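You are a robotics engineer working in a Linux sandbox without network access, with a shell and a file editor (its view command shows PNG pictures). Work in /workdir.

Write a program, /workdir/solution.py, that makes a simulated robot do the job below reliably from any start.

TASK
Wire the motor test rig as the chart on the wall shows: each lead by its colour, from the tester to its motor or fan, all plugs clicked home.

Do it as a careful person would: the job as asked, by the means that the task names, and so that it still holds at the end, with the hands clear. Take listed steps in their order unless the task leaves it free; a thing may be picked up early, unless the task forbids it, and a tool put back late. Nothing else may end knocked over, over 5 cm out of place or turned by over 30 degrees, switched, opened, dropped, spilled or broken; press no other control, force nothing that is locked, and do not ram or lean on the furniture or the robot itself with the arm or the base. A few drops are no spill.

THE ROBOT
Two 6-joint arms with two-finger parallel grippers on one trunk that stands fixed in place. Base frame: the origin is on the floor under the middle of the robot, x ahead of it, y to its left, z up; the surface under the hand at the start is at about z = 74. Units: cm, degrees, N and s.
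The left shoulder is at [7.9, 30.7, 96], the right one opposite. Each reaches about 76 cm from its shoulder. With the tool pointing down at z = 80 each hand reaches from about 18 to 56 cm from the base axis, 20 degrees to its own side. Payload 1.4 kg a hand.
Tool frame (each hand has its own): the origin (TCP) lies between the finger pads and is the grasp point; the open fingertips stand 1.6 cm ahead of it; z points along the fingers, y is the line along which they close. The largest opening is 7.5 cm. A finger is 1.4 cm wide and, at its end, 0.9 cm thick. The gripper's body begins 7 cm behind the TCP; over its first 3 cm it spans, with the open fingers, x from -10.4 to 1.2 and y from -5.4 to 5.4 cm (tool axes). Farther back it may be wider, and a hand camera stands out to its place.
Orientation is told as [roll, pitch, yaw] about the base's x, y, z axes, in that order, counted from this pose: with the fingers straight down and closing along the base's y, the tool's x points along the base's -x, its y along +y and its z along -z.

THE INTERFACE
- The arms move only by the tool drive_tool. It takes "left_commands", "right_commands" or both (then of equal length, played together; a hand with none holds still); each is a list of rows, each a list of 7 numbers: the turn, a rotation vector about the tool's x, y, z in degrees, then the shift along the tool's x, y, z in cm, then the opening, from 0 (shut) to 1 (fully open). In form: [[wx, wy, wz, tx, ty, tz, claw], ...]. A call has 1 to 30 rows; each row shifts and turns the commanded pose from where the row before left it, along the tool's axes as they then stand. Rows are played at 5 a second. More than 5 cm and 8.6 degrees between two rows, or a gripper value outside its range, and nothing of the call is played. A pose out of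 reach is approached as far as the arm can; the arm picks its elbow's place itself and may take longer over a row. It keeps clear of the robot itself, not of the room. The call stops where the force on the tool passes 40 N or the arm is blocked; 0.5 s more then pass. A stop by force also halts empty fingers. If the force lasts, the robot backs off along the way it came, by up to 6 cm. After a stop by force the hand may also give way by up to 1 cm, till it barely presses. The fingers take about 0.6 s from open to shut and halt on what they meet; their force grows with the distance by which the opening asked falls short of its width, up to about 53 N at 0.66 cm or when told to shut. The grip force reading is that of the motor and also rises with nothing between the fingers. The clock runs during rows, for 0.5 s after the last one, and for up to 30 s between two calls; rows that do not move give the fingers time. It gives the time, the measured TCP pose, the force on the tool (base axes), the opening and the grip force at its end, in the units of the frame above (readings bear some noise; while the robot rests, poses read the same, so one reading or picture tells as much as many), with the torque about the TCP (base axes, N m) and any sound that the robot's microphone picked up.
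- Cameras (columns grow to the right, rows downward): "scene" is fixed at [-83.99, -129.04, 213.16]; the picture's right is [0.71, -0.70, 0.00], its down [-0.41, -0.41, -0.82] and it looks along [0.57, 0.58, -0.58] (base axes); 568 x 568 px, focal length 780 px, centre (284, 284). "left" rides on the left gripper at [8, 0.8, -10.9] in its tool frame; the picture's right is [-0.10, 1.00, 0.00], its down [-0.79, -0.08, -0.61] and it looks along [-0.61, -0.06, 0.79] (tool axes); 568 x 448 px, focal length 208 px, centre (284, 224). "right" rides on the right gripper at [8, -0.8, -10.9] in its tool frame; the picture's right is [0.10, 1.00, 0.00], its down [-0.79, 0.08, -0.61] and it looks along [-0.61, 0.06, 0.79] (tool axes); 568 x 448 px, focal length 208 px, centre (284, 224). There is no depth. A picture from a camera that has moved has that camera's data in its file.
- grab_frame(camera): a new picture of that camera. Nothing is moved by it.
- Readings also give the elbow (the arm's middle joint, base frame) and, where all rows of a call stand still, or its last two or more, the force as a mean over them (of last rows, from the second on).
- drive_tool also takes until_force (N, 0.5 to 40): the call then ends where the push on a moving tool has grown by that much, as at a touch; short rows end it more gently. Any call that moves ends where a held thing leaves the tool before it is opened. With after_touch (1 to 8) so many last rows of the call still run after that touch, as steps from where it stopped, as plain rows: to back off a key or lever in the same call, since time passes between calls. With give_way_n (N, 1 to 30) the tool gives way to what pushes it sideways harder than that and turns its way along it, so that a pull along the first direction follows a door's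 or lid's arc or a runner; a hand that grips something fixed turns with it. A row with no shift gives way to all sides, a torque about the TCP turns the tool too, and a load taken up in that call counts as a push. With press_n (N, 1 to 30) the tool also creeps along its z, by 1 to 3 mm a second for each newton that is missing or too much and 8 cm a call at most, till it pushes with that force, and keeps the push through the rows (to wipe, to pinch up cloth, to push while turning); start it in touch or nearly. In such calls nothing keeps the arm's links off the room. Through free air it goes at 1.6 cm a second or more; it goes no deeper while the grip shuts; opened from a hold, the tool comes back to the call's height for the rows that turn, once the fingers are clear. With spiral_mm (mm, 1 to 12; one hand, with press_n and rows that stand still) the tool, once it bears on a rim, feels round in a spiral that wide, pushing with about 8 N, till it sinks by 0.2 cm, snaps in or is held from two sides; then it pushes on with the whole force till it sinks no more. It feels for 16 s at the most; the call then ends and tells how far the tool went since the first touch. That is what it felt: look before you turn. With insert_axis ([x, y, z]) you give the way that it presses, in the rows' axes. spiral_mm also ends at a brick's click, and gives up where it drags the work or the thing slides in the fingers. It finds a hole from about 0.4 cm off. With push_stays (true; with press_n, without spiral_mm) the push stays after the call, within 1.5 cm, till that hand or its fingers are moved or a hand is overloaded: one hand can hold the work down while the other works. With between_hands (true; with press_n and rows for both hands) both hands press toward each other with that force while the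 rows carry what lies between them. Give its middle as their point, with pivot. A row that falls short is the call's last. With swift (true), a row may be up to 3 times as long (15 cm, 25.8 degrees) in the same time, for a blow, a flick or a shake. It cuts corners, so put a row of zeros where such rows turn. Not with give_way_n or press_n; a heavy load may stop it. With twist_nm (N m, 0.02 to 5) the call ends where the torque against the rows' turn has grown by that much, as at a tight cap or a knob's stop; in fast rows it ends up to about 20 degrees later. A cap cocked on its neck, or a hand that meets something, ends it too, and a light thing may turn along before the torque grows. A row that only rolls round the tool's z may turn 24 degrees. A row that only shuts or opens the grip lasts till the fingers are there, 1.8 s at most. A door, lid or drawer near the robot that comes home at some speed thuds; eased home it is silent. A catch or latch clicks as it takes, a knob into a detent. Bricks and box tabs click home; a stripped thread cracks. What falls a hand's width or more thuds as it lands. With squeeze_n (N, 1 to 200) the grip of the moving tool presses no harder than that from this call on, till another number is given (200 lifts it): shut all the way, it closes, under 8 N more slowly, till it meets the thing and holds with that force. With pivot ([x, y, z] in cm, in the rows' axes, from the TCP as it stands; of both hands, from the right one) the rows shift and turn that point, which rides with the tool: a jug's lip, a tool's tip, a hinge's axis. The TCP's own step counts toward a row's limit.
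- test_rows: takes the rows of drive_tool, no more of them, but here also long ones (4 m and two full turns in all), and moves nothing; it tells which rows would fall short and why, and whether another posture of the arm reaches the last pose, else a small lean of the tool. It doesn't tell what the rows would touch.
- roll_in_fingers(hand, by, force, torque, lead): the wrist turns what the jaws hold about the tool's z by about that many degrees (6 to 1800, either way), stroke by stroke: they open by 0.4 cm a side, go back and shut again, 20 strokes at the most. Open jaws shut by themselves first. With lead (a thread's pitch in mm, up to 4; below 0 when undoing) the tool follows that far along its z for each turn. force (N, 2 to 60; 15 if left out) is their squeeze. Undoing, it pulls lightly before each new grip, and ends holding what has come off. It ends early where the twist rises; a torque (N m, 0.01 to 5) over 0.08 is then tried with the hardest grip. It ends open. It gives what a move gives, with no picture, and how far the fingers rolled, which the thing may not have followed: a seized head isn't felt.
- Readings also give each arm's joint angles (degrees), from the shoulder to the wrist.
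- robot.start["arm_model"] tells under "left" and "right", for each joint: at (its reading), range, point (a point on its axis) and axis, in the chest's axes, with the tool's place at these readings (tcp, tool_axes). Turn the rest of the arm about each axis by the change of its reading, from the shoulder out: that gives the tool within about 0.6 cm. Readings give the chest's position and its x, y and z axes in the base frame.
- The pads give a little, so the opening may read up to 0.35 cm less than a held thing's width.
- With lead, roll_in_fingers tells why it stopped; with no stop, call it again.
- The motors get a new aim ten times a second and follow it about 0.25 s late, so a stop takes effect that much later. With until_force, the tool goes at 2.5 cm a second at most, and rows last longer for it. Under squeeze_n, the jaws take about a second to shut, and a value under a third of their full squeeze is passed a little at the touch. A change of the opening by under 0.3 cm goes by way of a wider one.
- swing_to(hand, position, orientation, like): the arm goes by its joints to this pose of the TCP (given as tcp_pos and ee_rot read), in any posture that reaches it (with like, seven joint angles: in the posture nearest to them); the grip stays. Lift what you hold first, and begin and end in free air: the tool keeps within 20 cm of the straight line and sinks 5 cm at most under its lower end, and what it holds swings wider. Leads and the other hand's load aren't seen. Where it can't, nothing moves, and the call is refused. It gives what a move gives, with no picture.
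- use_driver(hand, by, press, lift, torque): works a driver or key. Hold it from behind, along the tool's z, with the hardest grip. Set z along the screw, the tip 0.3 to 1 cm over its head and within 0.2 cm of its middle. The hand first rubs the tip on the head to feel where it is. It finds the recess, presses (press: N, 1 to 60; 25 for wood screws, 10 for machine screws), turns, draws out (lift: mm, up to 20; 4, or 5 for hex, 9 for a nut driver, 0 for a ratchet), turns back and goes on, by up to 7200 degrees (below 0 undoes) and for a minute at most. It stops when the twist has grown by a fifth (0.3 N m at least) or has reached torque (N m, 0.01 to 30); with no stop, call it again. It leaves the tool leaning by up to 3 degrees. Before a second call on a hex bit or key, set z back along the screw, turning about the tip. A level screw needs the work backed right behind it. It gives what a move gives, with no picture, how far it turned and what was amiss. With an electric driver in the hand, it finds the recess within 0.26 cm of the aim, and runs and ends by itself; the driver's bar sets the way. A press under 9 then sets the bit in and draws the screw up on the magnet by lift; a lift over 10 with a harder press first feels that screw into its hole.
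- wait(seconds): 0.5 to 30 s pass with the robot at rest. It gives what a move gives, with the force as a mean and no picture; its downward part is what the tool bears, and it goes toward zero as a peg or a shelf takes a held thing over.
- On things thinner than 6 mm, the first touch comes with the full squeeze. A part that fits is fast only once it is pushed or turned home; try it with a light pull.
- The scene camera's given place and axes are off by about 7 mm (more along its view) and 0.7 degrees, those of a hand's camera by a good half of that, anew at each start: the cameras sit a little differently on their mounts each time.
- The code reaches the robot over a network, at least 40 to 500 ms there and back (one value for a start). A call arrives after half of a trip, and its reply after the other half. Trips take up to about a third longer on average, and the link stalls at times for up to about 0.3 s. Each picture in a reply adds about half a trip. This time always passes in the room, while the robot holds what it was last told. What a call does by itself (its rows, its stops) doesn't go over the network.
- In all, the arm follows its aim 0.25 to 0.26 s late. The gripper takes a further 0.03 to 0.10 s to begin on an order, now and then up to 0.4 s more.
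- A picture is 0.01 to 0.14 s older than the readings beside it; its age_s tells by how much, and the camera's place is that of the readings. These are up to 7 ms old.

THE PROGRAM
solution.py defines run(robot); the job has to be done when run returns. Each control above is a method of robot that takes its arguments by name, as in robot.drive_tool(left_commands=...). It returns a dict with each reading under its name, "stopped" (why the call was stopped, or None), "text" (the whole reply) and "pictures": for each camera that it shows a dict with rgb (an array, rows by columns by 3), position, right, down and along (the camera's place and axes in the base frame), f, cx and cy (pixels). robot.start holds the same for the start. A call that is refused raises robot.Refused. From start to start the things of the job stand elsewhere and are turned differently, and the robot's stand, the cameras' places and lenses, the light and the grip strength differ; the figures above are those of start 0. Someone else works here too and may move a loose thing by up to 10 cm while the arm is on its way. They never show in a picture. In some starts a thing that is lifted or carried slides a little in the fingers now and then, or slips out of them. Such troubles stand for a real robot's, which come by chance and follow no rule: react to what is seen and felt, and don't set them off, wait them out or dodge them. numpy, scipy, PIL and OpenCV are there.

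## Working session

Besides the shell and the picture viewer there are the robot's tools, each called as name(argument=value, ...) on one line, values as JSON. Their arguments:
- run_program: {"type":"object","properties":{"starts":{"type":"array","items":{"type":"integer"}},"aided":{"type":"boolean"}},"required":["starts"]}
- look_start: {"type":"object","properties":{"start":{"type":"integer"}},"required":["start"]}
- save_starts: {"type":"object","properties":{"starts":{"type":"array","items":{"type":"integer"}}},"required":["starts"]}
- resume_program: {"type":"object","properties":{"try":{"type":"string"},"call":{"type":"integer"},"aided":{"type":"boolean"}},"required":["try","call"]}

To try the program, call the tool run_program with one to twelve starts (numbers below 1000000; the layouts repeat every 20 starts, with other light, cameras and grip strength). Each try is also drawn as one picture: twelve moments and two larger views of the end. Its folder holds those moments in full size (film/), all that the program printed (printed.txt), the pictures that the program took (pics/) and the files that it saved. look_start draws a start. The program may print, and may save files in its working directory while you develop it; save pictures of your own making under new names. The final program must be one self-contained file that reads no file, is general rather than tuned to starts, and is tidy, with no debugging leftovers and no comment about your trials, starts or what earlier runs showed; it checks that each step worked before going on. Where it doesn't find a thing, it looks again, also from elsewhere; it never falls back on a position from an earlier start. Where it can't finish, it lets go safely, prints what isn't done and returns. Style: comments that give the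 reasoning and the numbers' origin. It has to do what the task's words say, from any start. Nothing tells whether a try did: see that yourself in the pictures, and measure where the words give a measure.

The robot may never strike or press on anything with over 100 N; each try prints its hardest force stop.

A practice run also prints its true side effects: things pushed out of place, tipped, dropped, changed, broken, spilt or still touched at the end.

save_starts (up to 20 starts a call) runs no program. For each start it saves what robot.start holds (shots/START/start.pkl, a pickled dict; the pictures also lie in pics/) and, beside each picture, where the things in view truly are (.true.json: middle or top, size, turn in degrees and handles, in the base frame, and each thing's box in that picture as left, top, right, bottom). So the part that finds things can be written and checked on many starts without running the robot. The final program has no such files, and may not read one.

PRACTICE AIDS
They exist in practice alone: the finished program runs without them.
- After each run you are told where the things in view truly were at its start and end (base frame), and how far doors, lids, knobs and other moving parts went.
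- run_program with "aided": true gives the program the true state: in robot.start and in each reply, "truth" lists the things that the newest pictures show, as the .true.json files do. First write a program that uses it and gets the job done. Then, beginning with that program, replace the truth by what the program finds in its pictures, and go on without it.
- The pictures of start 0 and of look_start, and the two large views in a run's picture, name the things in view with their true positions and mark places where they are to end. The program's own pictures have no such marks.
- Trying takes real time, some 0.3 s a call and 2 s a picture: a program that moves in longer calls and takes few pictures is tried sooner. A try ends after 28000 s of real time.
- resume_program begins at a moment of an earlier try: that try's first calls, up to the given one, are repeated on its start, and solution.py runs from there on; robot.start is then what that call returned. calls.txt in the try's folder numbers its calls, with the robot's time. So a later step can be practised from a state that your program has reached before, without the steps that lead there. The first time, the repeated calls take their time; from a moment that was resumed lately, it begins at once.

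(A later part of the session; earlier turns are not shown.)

```bash
cd /workdir && sed -n 330,640p src/c_job.py
```

```text
            arm, place = lookout
            y = apply(inv(self.estimate.rig), (place[0], place[1] * arm.outward, 0))[1]
            off = [abs(y - last[1]) for colour in filter(wanted, colours)
                   for last in [plug.place for plug in self.loose[colour]] or expected[colour]]
            again = sum(max(0, 14 - abs(view.eye[1] - y)) for view in views)
            return 2.5 * LOOKOUTS.index(place) + np.mean(off or [0]) + again + 6 * (arm is not self.active)

        while len(views) < most and any(map(wanted, colours)):
            arm, place = min(lookouts, key=effort)
            lookouts.remove((arm, place))
            self.use(arm)
            self.rise(arm)
            arm.claw = 1.0
            arm.station(place)
            views.append(arm.look(self.filled))
            for colour in filter(wanted, colours):
                # Two views place the same plug up to 2.5 cm apart; only one view can show two that touch.
                old, new = self.loose[colour], [plug for plug in self.find(views[-1], colour) if plug.score > 0.1]
                choices = (plugs[:len(self.open_sockets(colour))] for plugs in (distinct(old + new, 2.5), old, new))
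                self.loose[colour] = max(choices, key=lambda plugs: sum(map(score, plugs)))
        self.bench = Bench(views, sum(self.loose.values(), []), self.bench)

    def find(self, view, colour, near=None):
        """The loose plugs of a lead in a view; one that is in its socket isn't taken for them."""
        seated = [at_socket(socket, -NOSE[0]) for socket in self.filled]
        return [plug for plug in find_plugs(view, colour, len(self.open_sockets(colour)), near)
                if not any(PLUG_ROOM.hides(apply(inv(T), [plug.place]), apply(inv(T), view.eye))[0] for T in seated)]

    # ---- choosing

    def blocked(self, tool):
        """Whether the hand would touch the rig or the robot's own frame."""
        hand = apply(tool, HAND_POINTS)
        low = hand[hand[:, 2] + self.estimate.rig[2, 3] < ROBOT_TOP]
        return meets_rig(tool, self.filled) or (self.estimate.ahead(low) < ROBOT_FRONT).any()

    def off_frame(self, tool):
        """This pose, moved ahead so that the hand passes the robot's frame at any height, but not
        so far that a plug in it would touch the rig."""
        overlap = ROBOT_FRONT - self.estimate.ahead(apply(tool, HAND_POINTS)).min()
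        return shifted(tool, (max(0, min(overlap, -5.5 - tool[0, 3])), 0, 0))

    def pluggable(self, plug):
        return lies_well(plug) and not self.blocked(Grasp.for_plugging(None, plug).tool(plug.T))

    @property
    def middle(self):
        """The y at which the robot's middle meets the row of loose plugs."""
        return apply(inv(self.estimate.rig), (self.estimate.x[0] - 8, 0, 0))[1]

    def plan(self):
        """The next lead and where it is to go, or None if there is nothing left to try."""
        leads, done, outlines = {}, [], {}
        for colour in COLOURS:
            plugs, lane = self.loose[colour], sorted(SOCKETS[socket][0] for socket in self.sockets(colour))
            if not self.open_sockets(colour) or self.setbacks[colour] >= PATIENCE:
                done.append(lane)
                continue
            ys = [plug.place[1] for plug in plugs] or [T[1, 3] for T in self.bench.cable(colour)] or lane
            # A lead that is begun comes first, unless it has failed often.
            begun = len(self.open_sockets(colour)) == 1
            leads[colour] = Lead((min(ys), max(ys)), lane, begun,
                                 sum(map(lies_well, plugs)) < len(self.open_sockets(colour)),
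                                 self.laid.count(colour), 0.6 * max(0, self.setbacks[colour] - 2) + 4 * (not begun))
            if plugs and not begun:
                outlines[colour] = outline(plugs)
        # Leads that cross from the outset may be woven; one that was laid anew lies on top.
        layer = Counter({colour: k + 1 for k, colour in enumerate(self.laid)})
        caught = {(a, b) for a, b in itertools.permutations(outlines, 2)
                  if layer[a] <= layer[b] and cv2.intersectConvexConvex(outlines[a], outlines[b])[0] > 1}
        stacked = self.bench.stacked()
        under = {(a, b) for a, b in caught if layer[a] < layer[b] or (b, a) in stacked}
        return first_move(leads, done, caught, under, self.middle)

    def grasp_cost(self, grasp):
        """Grows with the arm's effort, with what is in the way, and with failures at that spot."""
        tool = grasp.tool(grasp.plug.T)
        if self.blocked(tool):
            return np.inf
        tried = sum(1.2 + 1.2 * (abs(old.lean - grasp.lean) < 5)
                    for old in self.failed if np.linalg.norm(old.tool(old.plug.T)[:3, 3] - tool[:3, 3]) < 2)
        raised = {self.chart[socket[1]] for socket in self.filled if abs(SOCKETS[socket][0] - tool[1, 3]) < 9}
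        return (self.effort(grasp.arm, tool, shifted(tool, (0, 0, HOVER))) + grasp.hindrance(self.bench, raised)
                + tried + 0.2 * (grasp.arm is not self.active))

    def effort(self, arm, *tools):
        """The arm's strain, and more where it works across the robot's middle: stretched out, it is softer."""
        return arm.strain(*tools) + 0.7 * ramp(arm.outward * (self.middle - tools[0][1, 3]), ACROSS / 3, ACROSS)

    def ways_to_plug(self, colour):
        """(cost, grasp, action, goal) for each plug that one arm could take straight to a socket."""
        plugs, sockets = self.loose[colour], self.open_sockets(colour)
        for arm, plug, socket in itertools.product(self.arms, filter(self.pluggable, plugs), sockets):
            grasp, goal = Grasp.for_plugging(arm, plug), at_socket(socket, -NOSE[0] - 1)
            cost = self.grasp_cost(grasp) + self.effort(arm, grasp.tool(goal))
            if len(plugs) == 2:
                # The other plug lies still unless it is dragged or this one passes over it, which
                # twists the lead. The loop lies flat if the left plug goes to the left socket.
                y, partner = plug.place[1], self.other_end(plug)
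                its_goal = sum(SOCKETS[other][0] for other in sockets) - goal[1, 3]
                cost += (0.1 * max(0, np.linalg.norm(partner - goal[:3, 3]) - SLACK)
                         + 5 * passes(y, goal[1, 3], partner[1])
                         + 0.4 * ((partner[1] - y) * (its_goal - goal[1, 3]) < 0)
                         + 0.6 * changes_hands(partner[1], its_goal, self.middle))
            yield cost, grasp, self.plug_in, socket

    def ways_to_hoist(self, colour, aim):
        """The same for lifting a whole lead by one plug and laying it down round y = `aim`."""
        for arm, plug, lean in itertools.product(self.arms, self.loose[colour], LEANS):
            grasp = Grasp.from_above(arm, plug, lean)
            cost = self.grasp_cost(grasp)
            if cost < np.inf and self.hoisting(grasp, aim):
                # The plug in the hand is laid more exactly, so it should be the one toward the lanes.
                yield (cost + (40 - lean) / 100 + 0.8 * plug.on_side + abs(heading(plug.T)) / 300
                       + 0.3 * (self.curl(plug) * aim < 0), grasp, self.hoist, aim)

    def curl(self, plug):
        """1 if the lead's U lies to this plug's left, -1 if to its right."""
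        rest = ([other.place for other in self.loose[plug.colour] if other is not plug]
                or [T[:3, 3] for T in self.bench.cable(plug.colour)] or [plug.place])
        return 1 if apply(inv(level(plug.T)), np.mean(rest, 0))[1] > 0 else -1

    def hoisting(self, grasp, aim):
        """The tool's way for a hoist, or None: up over the lead, so that it is drawn out of
        any other like a thread; across; then down and away from the side that it curls to, so that
        the hanging plug is set on its nose and topples with its tail toward the robot."""
        arm, plug, side = grasp.arm, grasp.plug, self.curl(grasp.plug)
        x = plug.place[0] + max(-6, ROBOT_FRONT + 7.5 - self.estimate.ahead(plug.place))
        y = plug.place[1] + 3 * side
        y = arm.outward * max(arm.outward * y, arm.outward * self.middle - ACROSS / 2)
        lands = aim + side * (APART / 2 + 1.5)  # toppling, the plug comes back by that much
        held = inv(hold(grasp.lean, grasp.back, HIGH))
        way = [arm.aloft(held, place) for place in ((x, y, HANG - 14), (x, y, HANG), (-13, lands, HANG),
                                                    (LANDS_X, lands, HANG), (LANDS_X - 9, lands - 8 * side, HANG - 15))]
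        return None if any(T is None for T in way) else way

    def ways_to_shift(self, plug):
        """The same for laying one plug where it can be taken better, a little nearer its socket
        but not past the lead's other end."""
        y, partner = plug.place[1], self.other_end(plug)[1]
        lane = [SOCKETS[socket][0] for socket in self.open_sockets(plug.colour)]
        aim = y + np.clip(min(lane, key=lambda end: abs(end - y)) - y, -8, 8)
        if len(lane) == 2 and passes(y, aim + 5 * np.sign(aim - y), partner):
            aim = y
        again = sum(np.linalg.norm(place - plug.place) < 3 for place in self.shifted_from)
        for arm, turn, lean, ahead in itertools.product(self.arms, (0, 180), LEANS, (0, 0.6, -0.6)):
            grasp = Grasp.from_above(arm, plug, lean, turn, ahead)
            cost = self.grasp_cost(grasp)
            if cost < np.inf:
                there = grasp._replace(turn=0).tool(pose((-10, aim, LYING_Z)))
                yield (2.5 + cost + again + min(arm.strain(there), 2.5) + 0.3 * abs(ahead) + abs(lean - 25) / 100
                       + turn / 180 + abs(wrap(heading(plug.T) + turn)) / 300 - 0.4 * (not self.pluggable(plug)),
                       grasp, self.shift, aim)

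    def ways_to_tug(self, colour, plugs):
        """The same for drawing a plug out by its cable, best from 6 cm behind it."""
        others = [other for other in COLOURS if other != colour]
        anchors = [at_socket(socket, 0)[:3, 3] for socket in self.filled]
        for T in self.bench.cable(colour):
            place = T[:3, 3]
            # Within 7 cm of a socket a cable is in the air.
            if any(np.linalg.norm(place - anchor) < 7 for anchor in anchors):
                continue
            plug = min(plugs, key=lambda plug: np.linalg.norm(plug.place - place), default=None)
            away = T[:3, 0] * np.sign(T[:3, 0] @ (place - plug.place) if plug else -14 - place[0])
            cost = 5.5 + (abs(np.linalg.norm(plug.place - place) - 6) / 5 if plug else 1)
            cost += 15 * self.bench.taken(grid(T, (-1, 2), (-1.6, 1.6), (0, 0)), others)
            for arm, lean in itertools.product(self.arms, (30, 10, -10)):
                grasp = Grasp.from_above(arm, Plug(colour, shifted(T, (0, 0, LYING_Z - place[2])), 0), lean)
                pull = next((pull * away for pull in (7, 5, 3)
                             if not self.blocked(shifted(grasp.tool(grasp.plug.T), pull * away))), None)
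                if pull is not None:
                    yield cost + self.grasp_cost(grasp) + (7 - np.linalg.norm(pull)) / 5, grasp, self.tug, pull

    def landing(self, arm, aim):
        """Poses for the held plug over a clear spot near y = `aim`, the best first: facing the
        rig, where it can be taken for plugging."""
        (colour, held), anchor = self.held, self.anchor
        here = arm.tool @ held
        others = [other for other in COLOURS if other != colour]
        plugs = [plug.place for plugs in self.loose.values() for plug in plugs]
        # Turned the wrong way round, the cable keeps a kink. Of a lead with one end plugged in,
        # it has to bend toward the other socket; that decides for a plug that faces the robot.
        goals = [SOCKETS[socket][0] for socket in self.open_sockets(colour)]
        bias = 45 * np.sign(goals[0] - anchor[1]) * (len(goals) == 1)
        yaws = [yaw for yaw in (0, 30, -30, 60, -60, 100, -100, 140, -140)
                if abs(wrap(heading(here) - bias) + bias - yaw) < 170]
        spots = []
        for x, y in itertools.product(np.arange(-4, -21, -1.6), np.arange(MAT_Y[0] - 2, MAT_Y[1] + 7, 1.3)):
            room = grid(pose((x, y, LYING_Z)), (-3, 1.6), (-2.4, 2.4), (0, 0))
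            # Best is a spot that was seen to be free, 8 cm before the rig, apart from other plugs,
            # within the lead's span, on this side of its other end, and not under a plugged lead.
            cost = (abs(y - aim) / 4 + abs(x + 8) / 8 + 10 * self.bench.taken(room, others)
                    + 1.5 * (not self.bench.seen[self.bench.cells(room)].all())
                    + sum(4 * ramp(np.hypot((x - px) / 1.5, y - py), 4.5, 2.5) for px, py, _ in plugs)
                    + max(0, np.hypot(x - anchor[0], y - anchor[1]) - SPAN + 3) + 1.5 * passes(aim, y, anchor[1])
                    + sum(x > -11 and abs(y - SOCKETS[socket][0]) < 4 for socket in self.filled))
            # Pointing toward the lead's other end, the plug would twist the cable into a loop.
            spots += [(cost + abs(yaw) / 60 * (1 + (yaw * (y - anchor[1]) < 0)), pose((x, y, LYING_Z), yaw=yaw))
                      for yaw in yaws if cost < 12]
        spots = sorted(spots, key=lambda spot: spot[0])[:400]
        # The cable may draw the plug back by a centimetre when it is let go.
        spots.sort(key=lambda spot: spot[0] + sum(not self.pluggable(Plug(colour, shifted(spot[1], (back, 0, 0)), 0))
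                                                  for back in (0, 0, -1)))
        # A plug on its side tips over beyond 37 degrees. It is tried to both sides in turn, as the
        # cable's twist may work against one; it fits its socket either way up.
        on_side = Plug(colour, here, 0).on_side
        self.tipped[colour] += on_side
        roll = 60 * (-1) ** self.tipped[colour] * on_side
        for _, T in spots:
            T = T @ pose(roll=roll) @ inv(level(here)) @ here
            tool = T @ inv(held)
            lowest = min(apply(tool, HAND_POINTS)[:, 2].min(), apply(T, PLUG_CORNERS)[:, 2].min())
            if not self.blocked(tool) and arm.strain(tool) < 1:
                yield shifted(T, (0, 0, MAT_Z + 0.25 - lowest))

    # ---- handling

    def pick(self, grasp):
        """Takes the plug, steering by the hand's camera, and lifts it clear."""
        arm, plug = grasp.arm, grasp.plug
        gap = HIGH if grasp.cable_beside(self.bench) or grasp.lean != PLUGGING_LEAN else LOW
        arm.claw = (READY + 0.6) / OPENING
        above = shifted(grasp.tool(plug.T), (0, 0, HOVER + 2))
        self.failed.append(grasp)
        if not arm.go(shifted(above, (0, 0, 1)), above):
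            raise Setback("the hand didn't get over the plug")
        view = arm.look(self.filled)
        there = self.find(view, plug.colour, plug.place)
        seen = min(there, key=lambda other: np.linalg.norm(other.place - plug.place), default=None)
        guesses = [other for other in [seen, plug] if other and abs(wrap(heading(other.T) - heading(plug.T))) < 25]
        seen = max(filter(None, (follow_plug(view, guess, [0.4, 0.4, 0.4, 6, 6, 6]) for guess in guesses)),
                   key=score, default=None)
        # From so near, about half of a plug's edges show if it lies as thought.
        if not seen or seen.score < 0.42 or (seen.on_side and grasp.lean == PLUGGING_LEAN):
            raise Setback("the plug isn't as it was")
        sightings = [np.array([view.eye, seen.place])]
        seen = triangulate(seen, sightings)
        for height in (1.8, 0, 0, 0):  # the fingertips just over the plug, then round it till they are there
            arm.claw = READY / OPENING
            if not arm.nudge(shifted(grasp.tool(seen.T, gap), (0, 0, height)), until_force=TOUCH):
                raise Setback("the hand didn't get down to the plug")
            view = arm.look(self.filled)
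            # Over so short a way the joints are more exact than the far labels: what was seen moves along.
            sightings = [apply(arm.correction, line) for line in sightings]
            seen = Plug(plug.colour, arm.correction @ seen.T, seen.score)
            # Down at the mat, a cable may hide the plug from the camera; the last sight then holds.
            again = follow_plug(view, seen, [0.3, 0.2, 0.2, 2, 1, 3])
            if again:
                sightings[2:] = [(view.eye, again.place)]
                seen = triangulate(again, sightings)
            # Ahead and in height the grasp may use up half of the finger's 0.4 cm; sideways the pads centre it.
            off = (arm.tool - grasp.tool(seen.T, gap))[:3, 3] @ level(seen.T)[:3, :3]
            if not height and ((abs(off) < (0.17, 0.35, 0.17)).all() or arm.bearing > 10):
                break
        if off[2] > 0.4:
            raise Setback("the fingers rest on something")
        # The pads put the plug in their middle and square to them; it keeps its height and its dip,
        # which counts only beyond the few degrees that a picture can tell.
        held = inv(arm.tool) @ level(seen.T) @ pose(pitch=dip(seen.T) * (abs(dip(seen.T)) > CLEAR_DIP))
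        held[1, 3] = 0
        square = inv(hold(grasp.lean, 0, 0)) @ pose(yaw=grasp.turn)
        held[:3, :3] = (square @ pose(pitch=dip(square.T @ held)))[:3, :3]
        arm.grip(0)
        across = [k for k in (1, 2) if closed_on(arm.width, BODY[k])]
        if not across:
            raise Setback("the fingers didn't close on the plug alone")
        self.held, self.anchor = (plug.colour, held @ pose(roll=90 * (across == [2]))), self.other_end(plug)
        self.loose[plug.colour].remove(plug)
        self.carry(arm, [shifted(arm.tool @ self.held[1], (0, 0, HOVER))])

    def carry(self, arm, way, step=2.5):
        """Moves the held plug through these poses. If it slips out, the fingers close further."""
        width = arm.width
        through = arm.go(*(T @ inv(self.held[1]) for T in way), step=step)
        if arm.width < width - 0.3:
            self.held = None
            raise Setback("the plug slipped out")
        if not through:
            raise Setback("the hand was stopped on its way")

    def arc(self, arm, *ending):
        """A way for the held plug to the poses `ending`, or None. It goes in a high arc over the
        lead's other end, which keeps the cable in the air: else it would plough through the
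        other leads. It stays in front of the rig, where a plug that slips out can be got back."""
        anchor, held = self.anchor, self.held[1]
        start, end = arm.tool @ held, shifted(ending[0], (0, 0, max(0, 2.5 - ending[0][2, 3])))
        turn, travel = to_step(inv(start) @ end)[3:], np.linalg.norm(end[:3, 3] - start[:3, 3])
        for radius in (SPAN - 5, SPAN - 14, 0):  # as high as the arm can
            way = []
            for t in np.linspace(0, 1, 5):
                T = start @ from_step(np.r_[0, 0, 0, turn * t])
                x, y, z = start[:3, 3] * (1 - t) + end[:3, 3] * t
                x = np.clip(x, -12, -8) if radius else x
                height = np.sqrt(max(0, radius ** 2 - (x - anchor[0]) ** 2 - (y - anchor[1]) ** 2))
                T[:3, 3] = x, y, max(z, anchor[2] + min(height, HOVER + travel))
                way.append(T)
            way.append(shifted(end, (way[-1][0, 3] - end[0, 3], 0, 2)))
            way = [self.off_frame(T @ inv(held)) @ held for T in way] + [end, *ending]
            if arm.can_go(*(T @ inv(held) for T in way)):
                return way
        return None

    def lay_down(self, arm, aim):
        """Lays the held plug on the mat near y = `aim`. Tells whether there was a way."""
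        colour = self.held[0]
        for T in itertools.islice(self.landing(arm, aim), 0, 40, 2):
            way = self.arc(arm, T)
            if way:
                self.carry(arm, way[:-1] + [shifted(T, (0, 0, 1.5))])
                arm.look(self.filled, self.held[1])
```

```bash
cd /workdir && sed -n 640,890p src/c_job.py; cat src/dev.py
```

```text
                arm.look(self.filled, self.held[1])
                arm.nudge(T @ inv(self.held[1]), until_force=TOUCH)
                self.loose[colour].append(Plug(colour, T, 0))
                self.release(arm)
                return True
        return False

    def release(self, arm):
        """Opens a shut hand and leaves upward. At the sockets it stays clear of the neighbours; on
        the mat it opens wider than the body's diagonal (2.7 cm), so that no plug stays wedged."""
        self.held = None
        if arm.claw == 0:
            arm.grip(READY + 0.5 if arm.tool[2, 3] < 0 else READY - 0.3)
        self.rise(arm)

    def let_go(self, arm):
        """Frees the hand after a setback: a plug is laid on a clear spot, or else set down here."""
        try:
            if self.held and self.lay_down(arm, arm.tool[1, 3]):
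                return
        except Setback:
            pass
        if self.held:
            tool = self.off_frame(shifted(arm.tool, (min(0, -7 - arm.tool[0, 3]), 0, 0)))
            arm.go(tool, shifted(tool, (0, 0, MAT_Z + 1.2 - apply(tool, HAND_POINTS)[:, 2].min())), until_force=15)
        self.release(arm)

    def shift(self, grasp, aim):
        """Lays one plug anew."""
        self.pick(grasp)
        self.shifted_from.append(grasp.plug.place)
        if not self.lay_down(grasp.arm, aim):
            raise Setback("there is no better place for the plug")

    def hoist(self, grasp, aim):
        """Lays a whole lead anew: first the hanging plug, then the held one beside where that came to lie."""
        arm, colour, side = grasp.arm, grasp.plug.colour, self.curl(grasp.plug)
        tools = self.hoisting(grasp, aim)
        self.pick(grasp)
        self.laid.append(colour)
        way = [tool @ self.held[1] for tool in tools]
        self.carry(arm, way[:3], step=2)
        self.carry(arm, way[3:4], step=1)
        arm.rest(3)  # for the swing to die down
        self.carry(arm, way[4:], step=1)
        partner = Plug(colour, pose((LANDS_X - 3, aim + side * APART / 2, LYING_Z)), 0)
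        self.anchor, y = partner.place, aim - side * APART / 2
        over = grasp.tool(pose((LANDS_X - 5, y, MAT_Z + 10)))
        if not self.blocked(over) and arm.can_go(over):
            self.carry(arm, [over @ self.held[1]], step=1.5)
            partner = (self.find(arm.look(self.filled, self.held[1]), colour) or [partner])[0]
        self.loose[colour], self.anchor = [partner], partner.place
        if not self.lay_down(arm, side * min(side * y, side * partner.place[1] - APART + 1.5)):
            raise Setback("there is no place for the plug")

    def tug(self, grasp, pull):
        """Pinches the cable on the mat and draws it along itself; its plug follows."""
        arm, (colour, T) = grasp.arm, (grasp.plug.colour, grasp.plug.T)
        self.failed.append(grasp)
        arm.claw = 2.2 / OPENING
        arm.go(shifted(grasp.tool(T), (0, 0, HOVER + 3)), shifted(grasp.tool(T), (0, 0, 3)))
        near = [shifted(other, (0, 0, T[2, 3] - other[2, 3]))
                for other in Bench([arm.look(self.filled)], self.bench.plugs).cable(colour)]
        closest = min(near, key=lambda other: np.linalg.norm((other - T)[:3, 3]), default=None)
        if closest is None or np.linalg.norm((closest - T)[:3, 3]) > 2:
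            raise Setback("the cable isn't where it was")
        tool = grasp.tool(shifted(T, (0, 1, 0) * ((closest - T)[:3, 3] @ T[:3, :3]) @ T[:3, :3].T), 0)
        for height in (1, -0.25):  # at last just onto the mat
            arm.nudge(shifted(tool, (0, 0, height)), until_force=TOUCH)
        arm.grip(0)
        if not 0.08 < arm.width < CABLE + 0.1:
            raise Setback("the fingers didn't close on the cable alone")
        arm.go(shifted(tool, (0, 0, 1)), shifted(tool, pull + (0, 0, 1)), step=1.5)
        self.release(arm)

    def check_hold(self, arm, taken):
        """Looks at the rig and at the plug in the hand, which may have slid since it was taken:
        mostly up or down, as the pads fix it sideways."""
        view = arm.look(self.filled, taken)
        tool = view.cam @ inv(arm.mount)
        fits = [(*fit_plug(view, tool @ taken, [0.06, 0.015, 0.2 + abs(z), 1, 0.5, 0.3], (0, 0, z, 0, 0, 0)), z)
                for z in (0, -0.3, -0.6, 0.3)]
        T, _, _ = max(fits, key=lambda fit: fit[1] - 0.15 * abs(fit[2]))
        self.held = self.held[0], inv(tool) @ T

    def plug_in(self, grasp, socket):
        """Takes a plug to its socket and clicks it home."""
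        arm = grasp.arm
        self.pick(grasp)
        taken = self.held[1]
        in_hand = Plug(grasp.plug.colour, hold(grasp.lean, grasp.back, LOW) @ taken, 0)
        if in_hand.on_side or dip(in_hand.T) < -CLEAR_DIP - 2:
            raise Setback("the plug sits askew in the fingers")
        # The plug comes down close to the rig, where no neighbour's cable can cross before it.
        way = self.arc(arm, at_socket(socket, 2.2, 2.0))
        if not way:
            raise Setback("the arm can't get to the socket")
        self.carry(arm, way)
        for aside, top, bottom in OFFERS:
            def tool(gap, height):
                return shifted(at_socket(socket, gap, height), (0, aside, 0)) @ inv(self.held[1])

            for gap in (1.2, 0.7, 0.4):  # each look and step takes out most of what the last one missed
                self.check_hold(arm, taken)
                arm.nudge(tool(gap, top))
            if arm.press([tool(-0.5, top), tool(-0.6, bottom)], tool(-NOSE[0], 0), at_socket(socket, -TIP)[:3, 3]):
                self.filled.add(socket)
                return self.release(arm)
            self.carry(arm, [at_socket(socket, 1.8, 0.3)], step=0.6)
        raise Setback("the plug didn't click home")

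    def do_best(self, colour, *kinds):
        """Goes the cheapest way that the arm can. `kinds`: the ways of each kind, with what
        those of the next kind cost at least, which are only worked out if need be."""
        ways = []
        for kind, limit in kinds:
            ways = sorted(ways + list(kind), key=lambda way: way[0])
            for cost, grasp, action, goal in [way for way in ways if way[0] < limit][:30]:
                self.use(grasp.arm)
                # Tried 6 mm nearer to the robot, as the closer look may move the goal.
                tool = shifted(grasp.tool(grasp.plug.T), (-0.6, 0, 0))
                way = [shifted(tool, (0, 0, HOVER + 3)), tool]
                if action == self.plug_in:
                    way += [grasp.tool(at_socket(goal, 3.5, 2.5)), grasp.tool(at_socket(goal, -NOSE[0]))]
                if grasp.arm.can_go(*way):
                    action(grasp, goal)
                    if action != self.tug:
                        self.failed.pop()
                    self.setbacks[colour] += 0.4 * (action != self.plug_in)  # so that moving about ends
                    return
            ways = [way for way in ways if way[0] >= limit]
        raise Setback("no plug is within reach" if self.loose[colour] else "no loose plug is to be seen")

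    # ---- checking

    def one_is_out(self):
        """Whether, by ear, fewer latches hold than sockets are counted as filled."""
        return sum(arm.latched for arm in self.arms) < len(self.filled)

    def inspect(self):
        """Looks at all plugged sockets from above and strikes out those whose plug is out.
        Gives the ones whose plug stands askew or proud."""
        offsets = {}
        for y in (17, 0, -20):  # the middles of the three groups of sockets
            sockets = [socket for socket in self.filled if abs(SOCKETS[socket][0] - y) < 8.5]
            if sockets:
                arm = self.arms[int(y < self.middle)]
                self.use(arm)
                arm.claw = 1.0
                arm.go(pose((-3, y, 9), pitch=-20) @ DOWN)
                view = arm.look(self.filled)
                offsets.update({socket: self.offset(view, socket) for socket in sockets})
        # An unlatched plug can stay halfway in; if a latch was heard to open, it is the one that is off most.
        for socket in sorted(offsets, key=offsets.get, reverse=True):
            if offsets[socket] == np.inf or self.one_is_out():
                self.filled.remove(socket)
                self.setbacks[self.chart[socket[1]]] += 1
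        return [socket for socket in sorted(self.filled, key=SOCKETS.get) if offsets[socket] > ASKEW]

    def offset(self, view, socket):
        """How far the plug in this socket is off its place; infinite if the mouth shows instead of it."""
        home = at_socket(socket, -NOSE[0])
        mouth = view.pixels([[(0, home[1, 3] + aside, -0.15) for aside in (-0.3, 0, 0.3)]])
        if view.sample(view.likeness[self.chart[socket[1]]], mouth, cv2.INTER_LINEAR).mean() < 0.2:
            return np.inf
        return np.linalg.norm(rear_offset(view, home))

    def press_again(self, socket):
        """Takes a latched plug that its cable has drawn askew, and pushes it home and square."""
        self.pressed[socket] += 1
        plug = at_socket(socket, -NOSE[0])
        home = plug @ hold(PLUGGING_LEAN, PLUGGING_BACK, LOW)
        arm = min(self.arms, key=lambda arm: self.effort(arm, home) + 0.2 * (arm is not self.active))
        self.use(arm)
        arm.claw = READY / OPENING
        over = shifted(home, (-0.5, 0, HOVER))
        if not (arm.can_go(over, home) and arm.go(over)):
            raise Setback("the hand didn't get over the socket")
        for height in (3, 1.8, 0, 0):
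            view = arm.look(self.filled)
            if height:  # from lower down, the cable hides the plug's rear
                _, y, z = rear_offset(view, plug)
            # 0.2 cm short of home, as the plug may stand out by that much.
            if not arm.nudge(shifted(home, (-0.2, y, z + height)), until_force=TOUCH):
                raise Setback("the hand didn't get down to the socket")
        arm.grip(0)
        if not closed_on(arm.width, BODY[1]):
            raise Setback("the fingers didn't close on the plug alone")
        arm.press([home], home, at_socket(socket, -TIP)[:3, 3], forces=(3, 6))
        for _ in range(2):  # the plug follows the hand, which friction has left off its aim
            arm.look(self.filled, inv(home) @ plug)
            arm.nudge(home)
        self.release(arm)

    # ---- the whole

    def work_on(self, colour, slot):
        """One handling of a lead: straight to its socket (or to `slot`) where that is easy, else
        a step that makes it so."""
        if not self.loose[colour]:
            self.survey([colour], 10)
        plugs = self.loose[colour]
        direct = self.ways_to_plug(colour) if slot is None else self.ways_to_hoist(colour, slot)
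        shifts = (way for plug in plugs for way in self.ways_to_shift(plug))
        self.do_best(colour, (direct, 2.1), (shifts, 5.5), (self.ways_to_tug(colour, plugs), 20))

    def attempt(self, colour, step, *arguments):
        """Does a step on this lead; if it fails, frees the hand and notes the setback."""
        try:
            step(*arguments)
        except (Setback, self.active.robot.Refused) as setback:
            print(f"{colour} lead: {setback}")
            self.setbacks[colour] += 1
            self.let_go(self.active)

    def run(self):
        self.begin()
        while True:
            self.survey(COLOURS, 5)
            move = self.plan()
            if move:
                self.attempt(move[0], self.work_on, *move)
                if self.one_is_out():
                    self.inspect()
                continue
            before = len(self.filled)
            # If it is askew again after two pushes, its cable holds it so; it is latched all the same.
            askew = [socket for socket in self.inspect() if self.pressed[socket] < 2]
            if len(self.filled) == before and not askew:
                return
            for socket in askew:
                self.attempt(self.chart[socket[1]], self.press_again, socket)

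    def finish(self):
        """Leaves both hands empty and clear of the work."""
        for arm in sorted(self.arms, key=lambda arm: arm is not self.active):
            self.let_go(arm)
            arm.station(PARKED)


def run(robot):
    job = Job(robot)
    try:
        job.run()
    except (Setback, robot.Refused) as reason:
        print(f"Stopped: {reason}")
    job.finish()
    left = [f"{end} {channel}" for end, channel in SOCKETS if (end, channel) not in job.filled]
    print("Not plugged in: " + ", ".join(left) if left else "All ten plugs are clicked home.")


# ---- development only ----
import pickle, time, traceback
np.set_printoptions(suppress=True, linewidth=200, precision=2, legacy='1.25')
LOG = []
import builtins
DEV = []
def print(*a, **k):
    line = ' '.join(map(str, a)); DEV.append(line)
    if not line.startswith((' ', '#')): builtins.print(line)
class Spy:
    def __init__(s, robot): s.r = robot; s.start = robot.start; s.Refused = robot.Refused; s.n = 0; s.truth = robot.start.get('truth'); s.t=0; s.said=set()
    def __getattr__(s, name):
        f = getattr(s.r, name)
        def call(**kw):
            s.n += 1
            r = f(**kw)
            if r.get('truth') and name == 'grab_frame': s.truth = r['truth']
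            s.t = r.get('t', s.t)
            extra = [l for l in r['text'].split('\n') if not l.startswith(('left_', 'right_', 'chest', 't:', 'taken', 'left joints allow', 'right joints allow', 'every row', ' stops so', 'stops so', 'force stops')) and 'stops so far' not in l[:30] and l not in s.said]; s.said |= {l for l in extra if 'hardest' in l}
            if extra: print('   #%d' % s.n, 'TEST' * (name == 'test_rows'), ' | '.join(extra)[:110 if name == 'test_rows' else 330])
            LOG.append(dict(n=s.n, name=name, kw=kw, r={k: v for k, v in r.items() if k != 'pictures'}))
            return r
        return call
def show(T): return '%s %s' % (T[:3, 3].round(2), Rotation.from_matrix(T[:3, :3]).as_euler('xyz', degrees=True).round(1))
JOB = [None]
def tp(colour, near):
    job = JOB[0]; robot = job.arms[0].robot
    c = [(np.linalg.norm(apply(inv(job.estimate.rig), t['centre']) - near), t) for t in robot.truth or [] if t['name'] == colour + ' plug']
    if not c: return ''
    t = min(c, key=lambda a: a[0])[1]
    return 'TRUE %s yaw %.0f tilt %s' % (t['centre'], t['yaw'] + 90 - job.estimate.x[3], t.get('tilt'))
def fmt(a):
    if isinstance(a, Grasp): return '<%s %s lean %s back %.1f turn %s>' % (a.arm.side, fmt(a.plug), a.lean, a.back, a.turn)
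    if isinstance(a, Plug): return '%s %s s%.2f' % (a.colour, show(a.T), a.score)
    if isinstance(a, Arm): return a.side
    if isinstance(a, View): return ''
    if isinstance(a, np.ndarray) and a.shape == (4, 4): return show(a)
    if isinstance(a, list): return '[%d]' % len(a) if a and isinstance(a[0], View) else '[' + ', '.join(map(fmt, a)) + ']'
    return str(a)
def trace(cls, name, before=False, after=None):
    f = getattr(cls, name)
    def g(self, *a, **k):
        robot = JOB[0].arms[0].robot
        if before: print('#%d t%.0f %s' % (robot.n, robot.t, name), *map(fmt, a))
        r = f(self, *a, **k)
        if after: print('  #%d %s ->' % (robot.n, name), after(self, r, *a))
        return r
    setattr(cls, name, g)
_look = Arm.look
def look(self, *a, **k):
    before = self.tool
    v = _look(self, *a, **k)
    LOG[-1].update(side=self.side, cam=v.cam, tool=self.tool, mount=self.mount, width=self.width, x=self.estimate.x.copy(), located=v.located, filled=set(a[0]) if a else set(), held=a[1] if len(a) > 1 else None)
    d = to_step(inv(before) @ self.tool); R = before[:3, :3]
    if not v.located or np.abs(d[:3]).max() > .35: print('   #%d look %s %s tool' % (self.robot.n, self.side[0], 'ok' if v.located else 'NOT LOCATED'), show(self.tool @ DOWN), 'corr', R @ d[:3], (R @ d[3:]).round(1))
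    return v
Arm.look = look
_follow = follow_plug
def follow_plug(view, plug, spread):
    r = _follow(view, plug, spread); a = JOB[0].active
    LOG[-1].update(prior=plug.T, colour=plug.colour, found=r and r.T)
    print('   #%d follow' % a.robot.n, fmt(r), r and 'share %.2f rel %s' % (colour_share(view, r.colour, r.T), apply(inv(level(r.T)), a.tool[:3, 3])), tp(plug.colour, plug.place))
    return r
GR = hold(PLUGGING_LEAN, PLUGGING_BACK, LOW)
trace(Job, 'begin', after=lambda s, r: (s.chart, s.estimate.x[:4]))
def short(p): return '%s(%.0f,%.0f,%.0f%s s%.1f)' % (p.colour[0], *p.place[:2], heading(p.T), ' SIDE' * bool(p.on_side), p.score)
def surveyed(s, r, cs, most):
    b = s.bench; n = s.arms[0].robot.n
    if b.views:
        im = np.zeros(b.PLACES.shape[:2] + (3,), np.uint8); im[b.seen] = 50
        for c, col in zip(COLOURS, [(0, 0, 255), (0, 200, 0), (255, 60, 60), (0, 255, 255), (255, 255, 255)]):
            im[b.masks[c] > 0] = col
            for p in s.loose[c]: cv2.polylines(im, [np.array(b.cells(apply(p.T, [(-1.1, -.8, 0), (1.1, -.8, 0), (1.9, 0, 0), (1.1, .8, 0), (-1.1, .8, 0)]))[::-1], np.int32).T.copy()], True, col, 2)
        cv2.imwrite('map_%03d.png' % n, im[::-1, ::-1])
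    return '%d views ' % len(b.views) + ' '.join(short(p) for c in cs for p in s.loose[c])
trace(Job, 'survey', after=surveyed)
_first = first_move
def first_move(leads, done, caught, under, middle):
    t = time.process_time(); r = _first(leads, done, caught, under, middle)
    print('  #%d plan ->' % JOB[0].arms[0].robot.n, r, 'caught', ' '.join(a[0] + b[0] + '_' * ((a, b) in under) for a, b in sorted(caught)), 'awkward', ''.join(c[0] for c in leads if leads[c].awkward), '%.0fs' % (time.process_time() - t))
    return r
def listed(name):
    f = getattr(Job, name)
    def g(self, *a):
        ways = sorted(f(self, *a), key=lambda w: w[0])
        print('   ways', name[8:], ' | '.join('%.1f %s y%.0f l%s %s' % (c, g.arm.side[0], g.plug.place[1], g.lean, ''.join(map(str, goal))[:8] if name == 'ways_to_plug' else '') for c, g, _, goal in ways[:4] if c < 50))
        return ways
    setattr(Job, name, g)
listed('ways_to_plug'); listed('ways_to_hoist'); listed('ways_to_shift')
trace(Job, 'hoist', True); trace(Job, 'plug_in', True); trace(Job, 'shift', True); trace(Job, 'tug', True, lambda s, r, g, p: g.arm.width); trace(Job, 'inspect', True)
trace(Job, 'pick', after=lambda s, r, g: 'held %s width %s' % (show(hold(g.lean, g.back, LOW) @ s.held[1]), g.arm.width))
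trace(Job, 'arc', after=lambda s, r, *a: r and 'top %.0f end %s' % (max(T[2, 3] for T in r), show(r[-1])))
trace(Job, 'check_hold', after=lambda s, r, a, h: 'held %s plug %s %s' % (show(GR @ s.held[1]), show(a.tool @ s.held[1]), tp(s.held[0], (a.tool @ s.held[1])[:3, 3])))
trace(Arm, 'press', after=lambda a, r, *_: '%s tip %s' % (r, JOB[0].held and apply(a.tool @ JOB[0].held[1], (TIP, 0, 0))))
trace(Job, 'offset', after=lambda s, r, view, socket: '%s %.2f %s' % (socket, r, view.located))
trace(Job, 'press_again', True)
_rear = rear_offset
def rear_offset(view, home):
    r = _rear(view, home); a = JOB[0].active
    if view.eye[2] < 16: print('   #%d rear' % a.robot.n, r, 'tool', show(a.tool @ inv(hold(PLUGGING_LEAN, PLUGGING_BACK, LOW))), 'eye', view.eye)
    return r
trace(Arm, 'calibrate', after=lambda s, r: (s.calibrated, to_step(inv(s.given_mount) @ s.mount)))
_init = Job.__init__
def init(self, robot): JOB[0] = self; _init(self, robot)
Job.__init__ = init
_run = run
def run(robot):
    t = time.time()
    try: _run(Spy(robot))
    finally:
        pickle.dump(LOG, open('log.pkl', 'wb')); print('rig', JOB[0].estimate.x[:4], 'real %.0f cpu %.0f' % (time.time() - t, time.process_time())); open('dev.txt', 'w').write('\n'.join(DEV) + '\n')
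```

```bash
cd /workdir && cat src/b_arm.py
```

```text
# --------------------------------------------------------------------------
# The arms
# --------------------------------------------------------------------------


class Chain:
    """An arm's six joints, from robot.start["arm_model"]."""

    def __init__(self, model, chest):
        self.used = [k for k, axis in enumerate(model["axis"]) if any(axis)]
        self.at, self.limits, axes, self.points = (np.array(model[key], float)[self.used]
                                                   for key in ("at", "range", "axis", "point"))
        self.axes = axes / np.linalg.norm(axes, axis=1, keepdims=True)
        self.chest = chest
        self.tool = pose(model["tcp"])
        self.tool[:3, :3] = Rotation.from_matrix(np.array(model["tool_axes"]).T).as_matrix()

    def forward(self, angles):
        """The tool's pose, and how it shifts and turns for a degree of each joint."""
        T, axes, points = self.chest, [], []
        for axis, point, turn in zip(self.axes, self.points, angles - self.at):
            axes.append(T[:3, :3] @ axis)
            points.append(apply(T, point))
            step = from_step(np.r_[0, 0, 0, axis * turn])
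            step[:3, 3] = point - step[:3, :3] @ point
            T = T @ step
        T = T @ self.tool
        return T, np.hstack([np.radians(np.cross(axes, T[:3, 3] - np.array(points))), axes]).T

    def inverse(self, T, angles=None):
        """The joint angles that come closest to T, and the miss that is left. The search starts
        at `angles`, or in the usual posture: turned toward T, elbow up, wrist straight."""
        if angles is None:
            dx, dy, _ = T[:3, 3] - apply(self.chest, self.points[0])
            toward = np.degrees(np.arctan2(dy, dx))
            angles = np.array([toward, 30, 110, 20, 90, wrap(toward - heading(T @ pose(yaw=90)) + 90)])
        for _ in range(30):
            now, J = self.forward(angles)
            miss = np.r_[T[:3, 3] - now[:3, 3], to_step(T @ inv(now))[3:]]
            if np.abs(miss).max() < 1e-5:
                break
            step = np.linalg.solve(J.T @ J + 1e-4 * np.eye(6), J.T @ miss)
            angles = angles + step * min(1, 15 / np.abs(step).max())
        return angles, np.linalg.norm(miss)


class Estimate:
    """A Kalman filter for what stands between the readings and the rig: the rig's place
    (x, y, z, yaw in the base frame) and, for each arm, the six joints' zero errors and a
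    remainder at the tool (sag, play) that holds only near where it was seen."""

    # Where the search for the rig begins: within reach ahead, the sockets 4 cm over the bench.
    RIG, RIG_SPREAD = (50.0, 0.0, 78.0, 0.0), (6.0, 6.0, 0.3, 8.0)
    JOINT_SPREAD = (1.0, 1.5, 1.5, 3.0, 2.0, 3.0)  # adds up to the "2 to 6 degrees" at the tool
    LOCAL_SPREAD = np.array([0.15] * 3 + [0.35] * 3)
    LOCAL_RANGE = 25.0  # cm (or twice as many degrees) of travel in which the remainder changes

    def __init__(self):
        self.x = np.r_[self.RIG, np.zeros(24)]
        self.P = np.diag(np.r_[self.RIG_SPREAD, np.tile(np.r_[self.JOINT_SPREAD, self.LOCAL_SPREAD], 2)] ** 2)
        # Normal equations for the base frame's x along the rig's front: its offset and slope.
        self.front = np.array([[1e-3, 0, 1e-3 * self.RIG[0]], [0, 400, 0]])

    @staticmethod
    def joints(arm):
        return slice(4 + 12 * arm.index, 10 + 12 * arm.index)

    @staticmethod
    def local(arm):
        return slice(10 + 12 * arm.index, 16 + 12 * arm.index)

    @property
    def rig(self):
        return pose(self.x[:3], yaw=self.x[3])

    def tool(self, arm, angles, x=None):
        """The true tool pose in the rig frame when the joints read `angles`."""
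        x = self.x if x is None else x
        return (inv(pose(x[:3], yaw=x[3])) @ arm.chain.forward(angles + x[self.joints(arm)])[0]
                @ from_step(x[self.local(arm)]))

    def angles(self, arm, tool):
        """The joint readings at which the tool truly has this pose, and the miss."""
        angles, miss = arm.chain.inverse(self.rig @ tool @ inv(from_step(self.x[self.local(arm)])))
        return angles - self.x[self.joints(arm)], miss

    def ahead(self, points):
        """The base frame's x of these points. The filter can trade the rig's place against the
        joints' errors by 2 cm; the TCP's reading is good to millimetres, so this goes by that."""
        offset, slope = np.linalg.solve(self.front[:, :2], self.front[:, 2])
        return points[..., 0] + offset + slope * points[..., 1]

    def forget(self, arm, travel):
        """Lets the remainder at the tool fade with the way that the arm has gone."""
        keep, part = np.exp(-travel / self.LOCAL_RANGE), self.local(arm)
        self.x[part] *= keep
        self.P[part] *= keep
        self.P[:, part] *= keep
        self.P[part, part] += np.diag(self.LOCAL_SPREAD ** 2) * (1 - keep ** 2)

    def learn(self, arm, angles, view, filled, starts):
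        """Locates the view, from each of the guesses `starts` for the rig's error, and takes the
        best in. The greater the doubt, the more marks have to agree. Tells whether it worked."""
        expected = view.cam
        _, J = jacobian(lambda x: to_step(inv(expected) @ self.tool(arm, angles, x) @ arm.mount), self.x)
        spread = J @ self.P @ J.T
        doubt = np.sqrt(np.trace(spread[:3, :3])) + 0.4 * np.sqrt(np.trace(spread[3:, 3:]))  # cm at the rig
        best = None
        for start in starts:
            view.cam = expected
            result = locate(view, spread, float(np.clip(2 * doubt, 1.0, 7.0)), filled, J[:, :4] @ start)
            if result and (best is None or result[2] > best[2]):
                best = result
                if best[2] >= 10:
                    break
        view.located = best is not None and best[2] >= (6 if doubt > 2 else 3)
        view.cam = expected
        if view.located:
            step, left, _ = best
            view.cam = expected @ from_step(step)
            gain = self.P @ J.T @ np.linalg.inv(spread)
            change = gain @ step
            for _ in range(3):  # the first corrections are too large for one linear step
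                change += gain @ (step - to_step(inv(expected) @ self.tool(arm, angles, self.x + change) @ arm.mount))
            self.x = self.x + change
            self.P = self.P - gain @ (spread - left) @ gain.T
            x, y, _ = self.tool(arm, angles)[:3, 3]
            self.front += np.outer((1, y), (1, y, arm.read[0, 3] - x))
        return view.located


class Setback(Exception):
    """A step didn't work; the job goes on from a new look."""


class Arm:
    """One arm with its camera. Poses are true poses in the rig frame unless named "read"."""

    # Degrees per N m by which the joints trail their command; the wrist's motors are much the softer.
    YIELD = np.array([0.72] * 3 + [5.7] * 3)

    def __init__(self, robot, side, estimate):
        self.robot, self.side, self.estimate = robot, side, estimate
        self.index, self.outward = (0, 1) if side == "left" else (1, -1)
        start = robot.start
        chest = pose(start["chest position"])
        chest[:3, :3] = Rotation.from_matrix(np.array(start["chest axes"]).T).as_matrix()
        self.chain = Chain(start["arm_model"][side], chest)
        self.latched = 0  # latches heard to take during this arm's calls, less those heard to open
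        self.take(start)
        self.command = self.seen_from = self.read
        self.claw = 1.0
        self.given_mount = self.mount = inv(self.read) @ self.camera_of(start["pictures"][side])
        self.calibrated = False
        self.adrift = False          # whether a stop has made the commanded pose uncertain
        self.correction = np.eye(4)  # by which the last look moved the tool's estimate

    @staticmethod
    def camera_of(picture):
        T = pose(picture["position"])
        T[:3, :3] = Rotation.from_matrix(np.array([picture[key] for key in ("right", "down", "along")]).T).as_matrix()
        return T

    def listen(self, reply):
        """A latch takes with a "snap" and is pulled open with a "pop"."""
        heard = str(reply.get("heard"))
        self.latched += heard.count("snap") - heard.count("pop")
        return reply

    def take(self, reply):
        """Notes a reply's readings."""
        self.listen(reply)
        self.width = reply[self.side + "_width"]
        self.bearing = reply[self.side + "_wrist_force"][2]  # N upward; friction alone gives up to 5
        self.posture = reply[self.side + "_joint angles"]
        self.angles = np.array(self.posture, float)[self.chain.used]
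        self.set_read(pose(reply[self.side + "_tcp_pos"], *reply[self.side + "_ee_rot"]) @ DOWN)

    def set_read(self, read):
        self.read = read
        self.angles, _ = self.chain.inverse(read, self.angles)  # finer than the joints' own readings

    @property
    def tool(self):
        return self.estimate.tool(self, self.angles)

    def read_for(self, tool):
        """What the arm reads when the tool truly has this pose."""
        angles, miss = self.estimate.angles(self, tool)
        return self.chain.forward(angles)[0] if miss < 0.01 else self.estimate.rig @ tool

    def strain(self, *tools):
        """0 for poses well within reach, up to 1 near a joint's limit or with the arm
        stretched (where the hand can't be steered finely), and infinite beyond."""
        worst = 0
        for tool in tools:
            angles, miss = self.estimate.angles(self, tool)
            room = np.minimum(angles - self.chain.limits[:, 0], self.chain.limits[:, 1] - angles)
            room[2] = min(room[2], angles[2] - 35)  # under 35 degrees the elbow is nearly straight
            if miss > 0.01 or room.min() < 3:
                return np.inf
            worst = max(worst, ramp(room.min(), 18, 3))
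        return worst

    def aloft(self, held, place):
        """The tool's pose that holds a plug as high as `place`, with its lead hanging over that place,
        or None. The higher and farther off, the more the hand has to lean and to point away from
        the shoulder. The cable leaves the plug backward and comes down some 5.5 cm behind it."""
        dx, dy, _ = place - apply(inv(self.estimate.rig) @ self.chain.chest, self.chain.points[0])
        for share, lean in ((0.3, 55), (0.6, 60), (1, 70)):
            T = pose(pitch=-lean, yaw=share * np.degrees(np.arctan2(dy, dx))) @ DOWN @ held
            T[:3, 3] = place + 5.5 * T[:3, 0] * (1, 1, 0)
            if self.strain(T @ inv(held)) < 0.8:
                return T @ inv(held)
        return None

    def rows(self, goals, step, turn):
        """Rows of at most `step` cm and `turn` degrees, from the commanded pose along straight
        lines through these read poses."""
        rows, start = [], self.command
        for goal in goals:
            rotation, shift = to_step(inv(start) @ goal)[3:], goal[:3, 3] - start[:3, 3]
            count = int(max(1, np.ceil(np.linalg.norm(shift) / step), np.ceil(np.linalg.norm(rotation) / turn)))
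            for _ in range(count):
                row = np.r_[shift / count @ start[:3, :3], rotation / count]
                rows.append([*row[3:].tolist(), *row[:3].tolist(), self.claw])
                start = start @ from_step(row)
        return rows

    def can_go(self, *goals):
        """Whether the arm gets through these poses without meeting the robot or a limit."""
        rows = self.rows([self.read_for(goal) for goal in goals], 30, 60)
        reply = self.listen(self.robot.test_rows(**{self.side + "_commands": rows}))
        return "fall short" not in reply["text"]

    def drive(self, rows, **options):
        """Plays rows and keeps track of the commanded pose. Tells whether all went through."""
        for first in range(0, len(rows), 30):  # the most that a call takes
            part = rows[first:first + 30]
            reply = self.robot.drive_tool(**{self.side + "_commands": part}, **options)
            self.take(reply)
            for row in part:
                self.command = self.command @ from_step(row[3:6] + row[:3])
            if reply["stopped"] or "out of reach" in reply["text"] or "measured one" in reply["text"]:
                self.command, self.adrift = self.read, True
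                return False
        return True

    def go_read(self, *goals, step=3.0, turn=6.0, **options):
        return self.drive(self.rows(goals, step, turn), **options)

    def go(self, *goals, **options):
        return self.go_read(*map(self.read_for, goals), **options)

    def station(self, place):
        """Goes to a place (x, y, z, lean) in free air, given in the base frame for the left arm;
        the right one mirrors it. After a stop the commanded pose is only roughly known, and a
        move by the joints sets it anew."""
        x, y, z, lean = place
        goal = pose((x, y * self.outward, z), pitch=-lean) @ DOWN
        if self.go_read(goal, step=4.0, turn=8.0) and self.adrift:
            try:
                self.take(self.robot.swing_to(hand=self.side, position=goal[:3, 3].tolist(), orientation=[0, -lean, 0],
                                              like=self.posture))
                self.adrift = False
            except self.robot.Refused:
                pass

    def nudge(self, goal, **options):
        """Moves the command by what the tool is short of the goal, which makes up for friction."""
        return self.go_read(self.command @ inv(self.read) @ self.read_for(goal), step=1.0, **options)

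    def rest(self, seconds):
        self.take(self.robot.wait(seconds=seconds))

    def grip(self, opening):
        self.claw = opening / OPENING
        self.drive([[0, 0, 0, 0, 0, 0, self.claw]])

    def braced(self, tool, point, force):
        """The read pose to ask for so that the tool stays at `tool` while it pushes toward the
        sockets with `force` at `point`: each joint is asked beyond by as much as it will yield."""
        angles, _ = self.estimate.angles(self, tool)
        _, J = self.chain.forward(angles)
        turn = self.estimate.rig[:3, :3]
        push, lever = turn[:, 0] * force, turn @ (point - tool[:3, 3])
        torques = (np.degrees(J[:3].T @ push) + J[3:].T @ np.cross(lever, push)) / 100  # N m
        return self.chain.forward(angles + self.YIELD * torques)[0]

    def press(self, way, home, point, forces=(3, 6, 10, 15)):
        """Slides through the poses `way`, then pushes toward `home` ever harder, till a latch is
        heard or the hand tips, as it does on a flat face. Tells whether the latch holds.
        The last 15 N cover the latch and the joints' friction; more would only bend the wrist."""
        lag, before = self.command @ inv(self.read), self.latched
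        going = self.go_read(*(lag @ self.read_for(T) for T in way), step=0.15)
        for force in forces:
            if going and self.latched <= before and np.linalg.norm(to_step(inv(home) @ self.tool)[3:]) < 3:
                going = self.go_read(lag @ self.braced(home, point, force), step=0.3, turn=1.0)
        self.go_read(lag @ self.read_for(home), step=0.6, turn=2.0)
        return self.latched > before

    def picture(self):
        return self.listen(self.robot.grab_frame(camera=self.side))["pictures"][self.side]

    def calibrate(self):
        """Finds the camera's true mount from the fully open fingers."""
        self.rest(0.5)
        picture = self.picture()
        self.given_mount = inv(self.read) @ self.camera_of(picture)
        mount = find_mount(View(picture, self.given_mount), -self.outward)
        self.calibrated = mount is not None
        self.mount = mount if self.calibrated else self.given_mount

    def look(self, filled=(), held=None, starts=((0, 0, 0, 0),)):
        """A new view, located by the rig's labels where they show. `filled`: the sockets whose
        mouths plugs hide; `held`: the pose of a plug in the hand."""
        picture = self.picture()
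        self.set_read(self.camera_of(picture) @ inv(self.given_mount))
        before, moved = self.tool, to_step(inv(self.seen_from) @ self.read)
        self.estimate.forget(self, 0.5 + np.linalg.norm(moved[:3]) + np.linalg.norm(moved[3:]) / 2)
        self.seen_from = self.read
        tool = self.tool
        view = View(picture, tool @ self.mount)
        for side in (1, -1):
            view.cover(apply(tool, (np.array(FINGER_HULL) + (0, self.width / 2, 0)) * (1, side, 1)))
        view.cover(apply(tool, PALM_HULL))
        if held is not None:
            view.cover(apply(tool @ held, PLUG_CORNERS))
        self.estimate.learn(self, self.angles, view, filled, starts)
        self.correction = self.tool @ inv(before)
        return view
```

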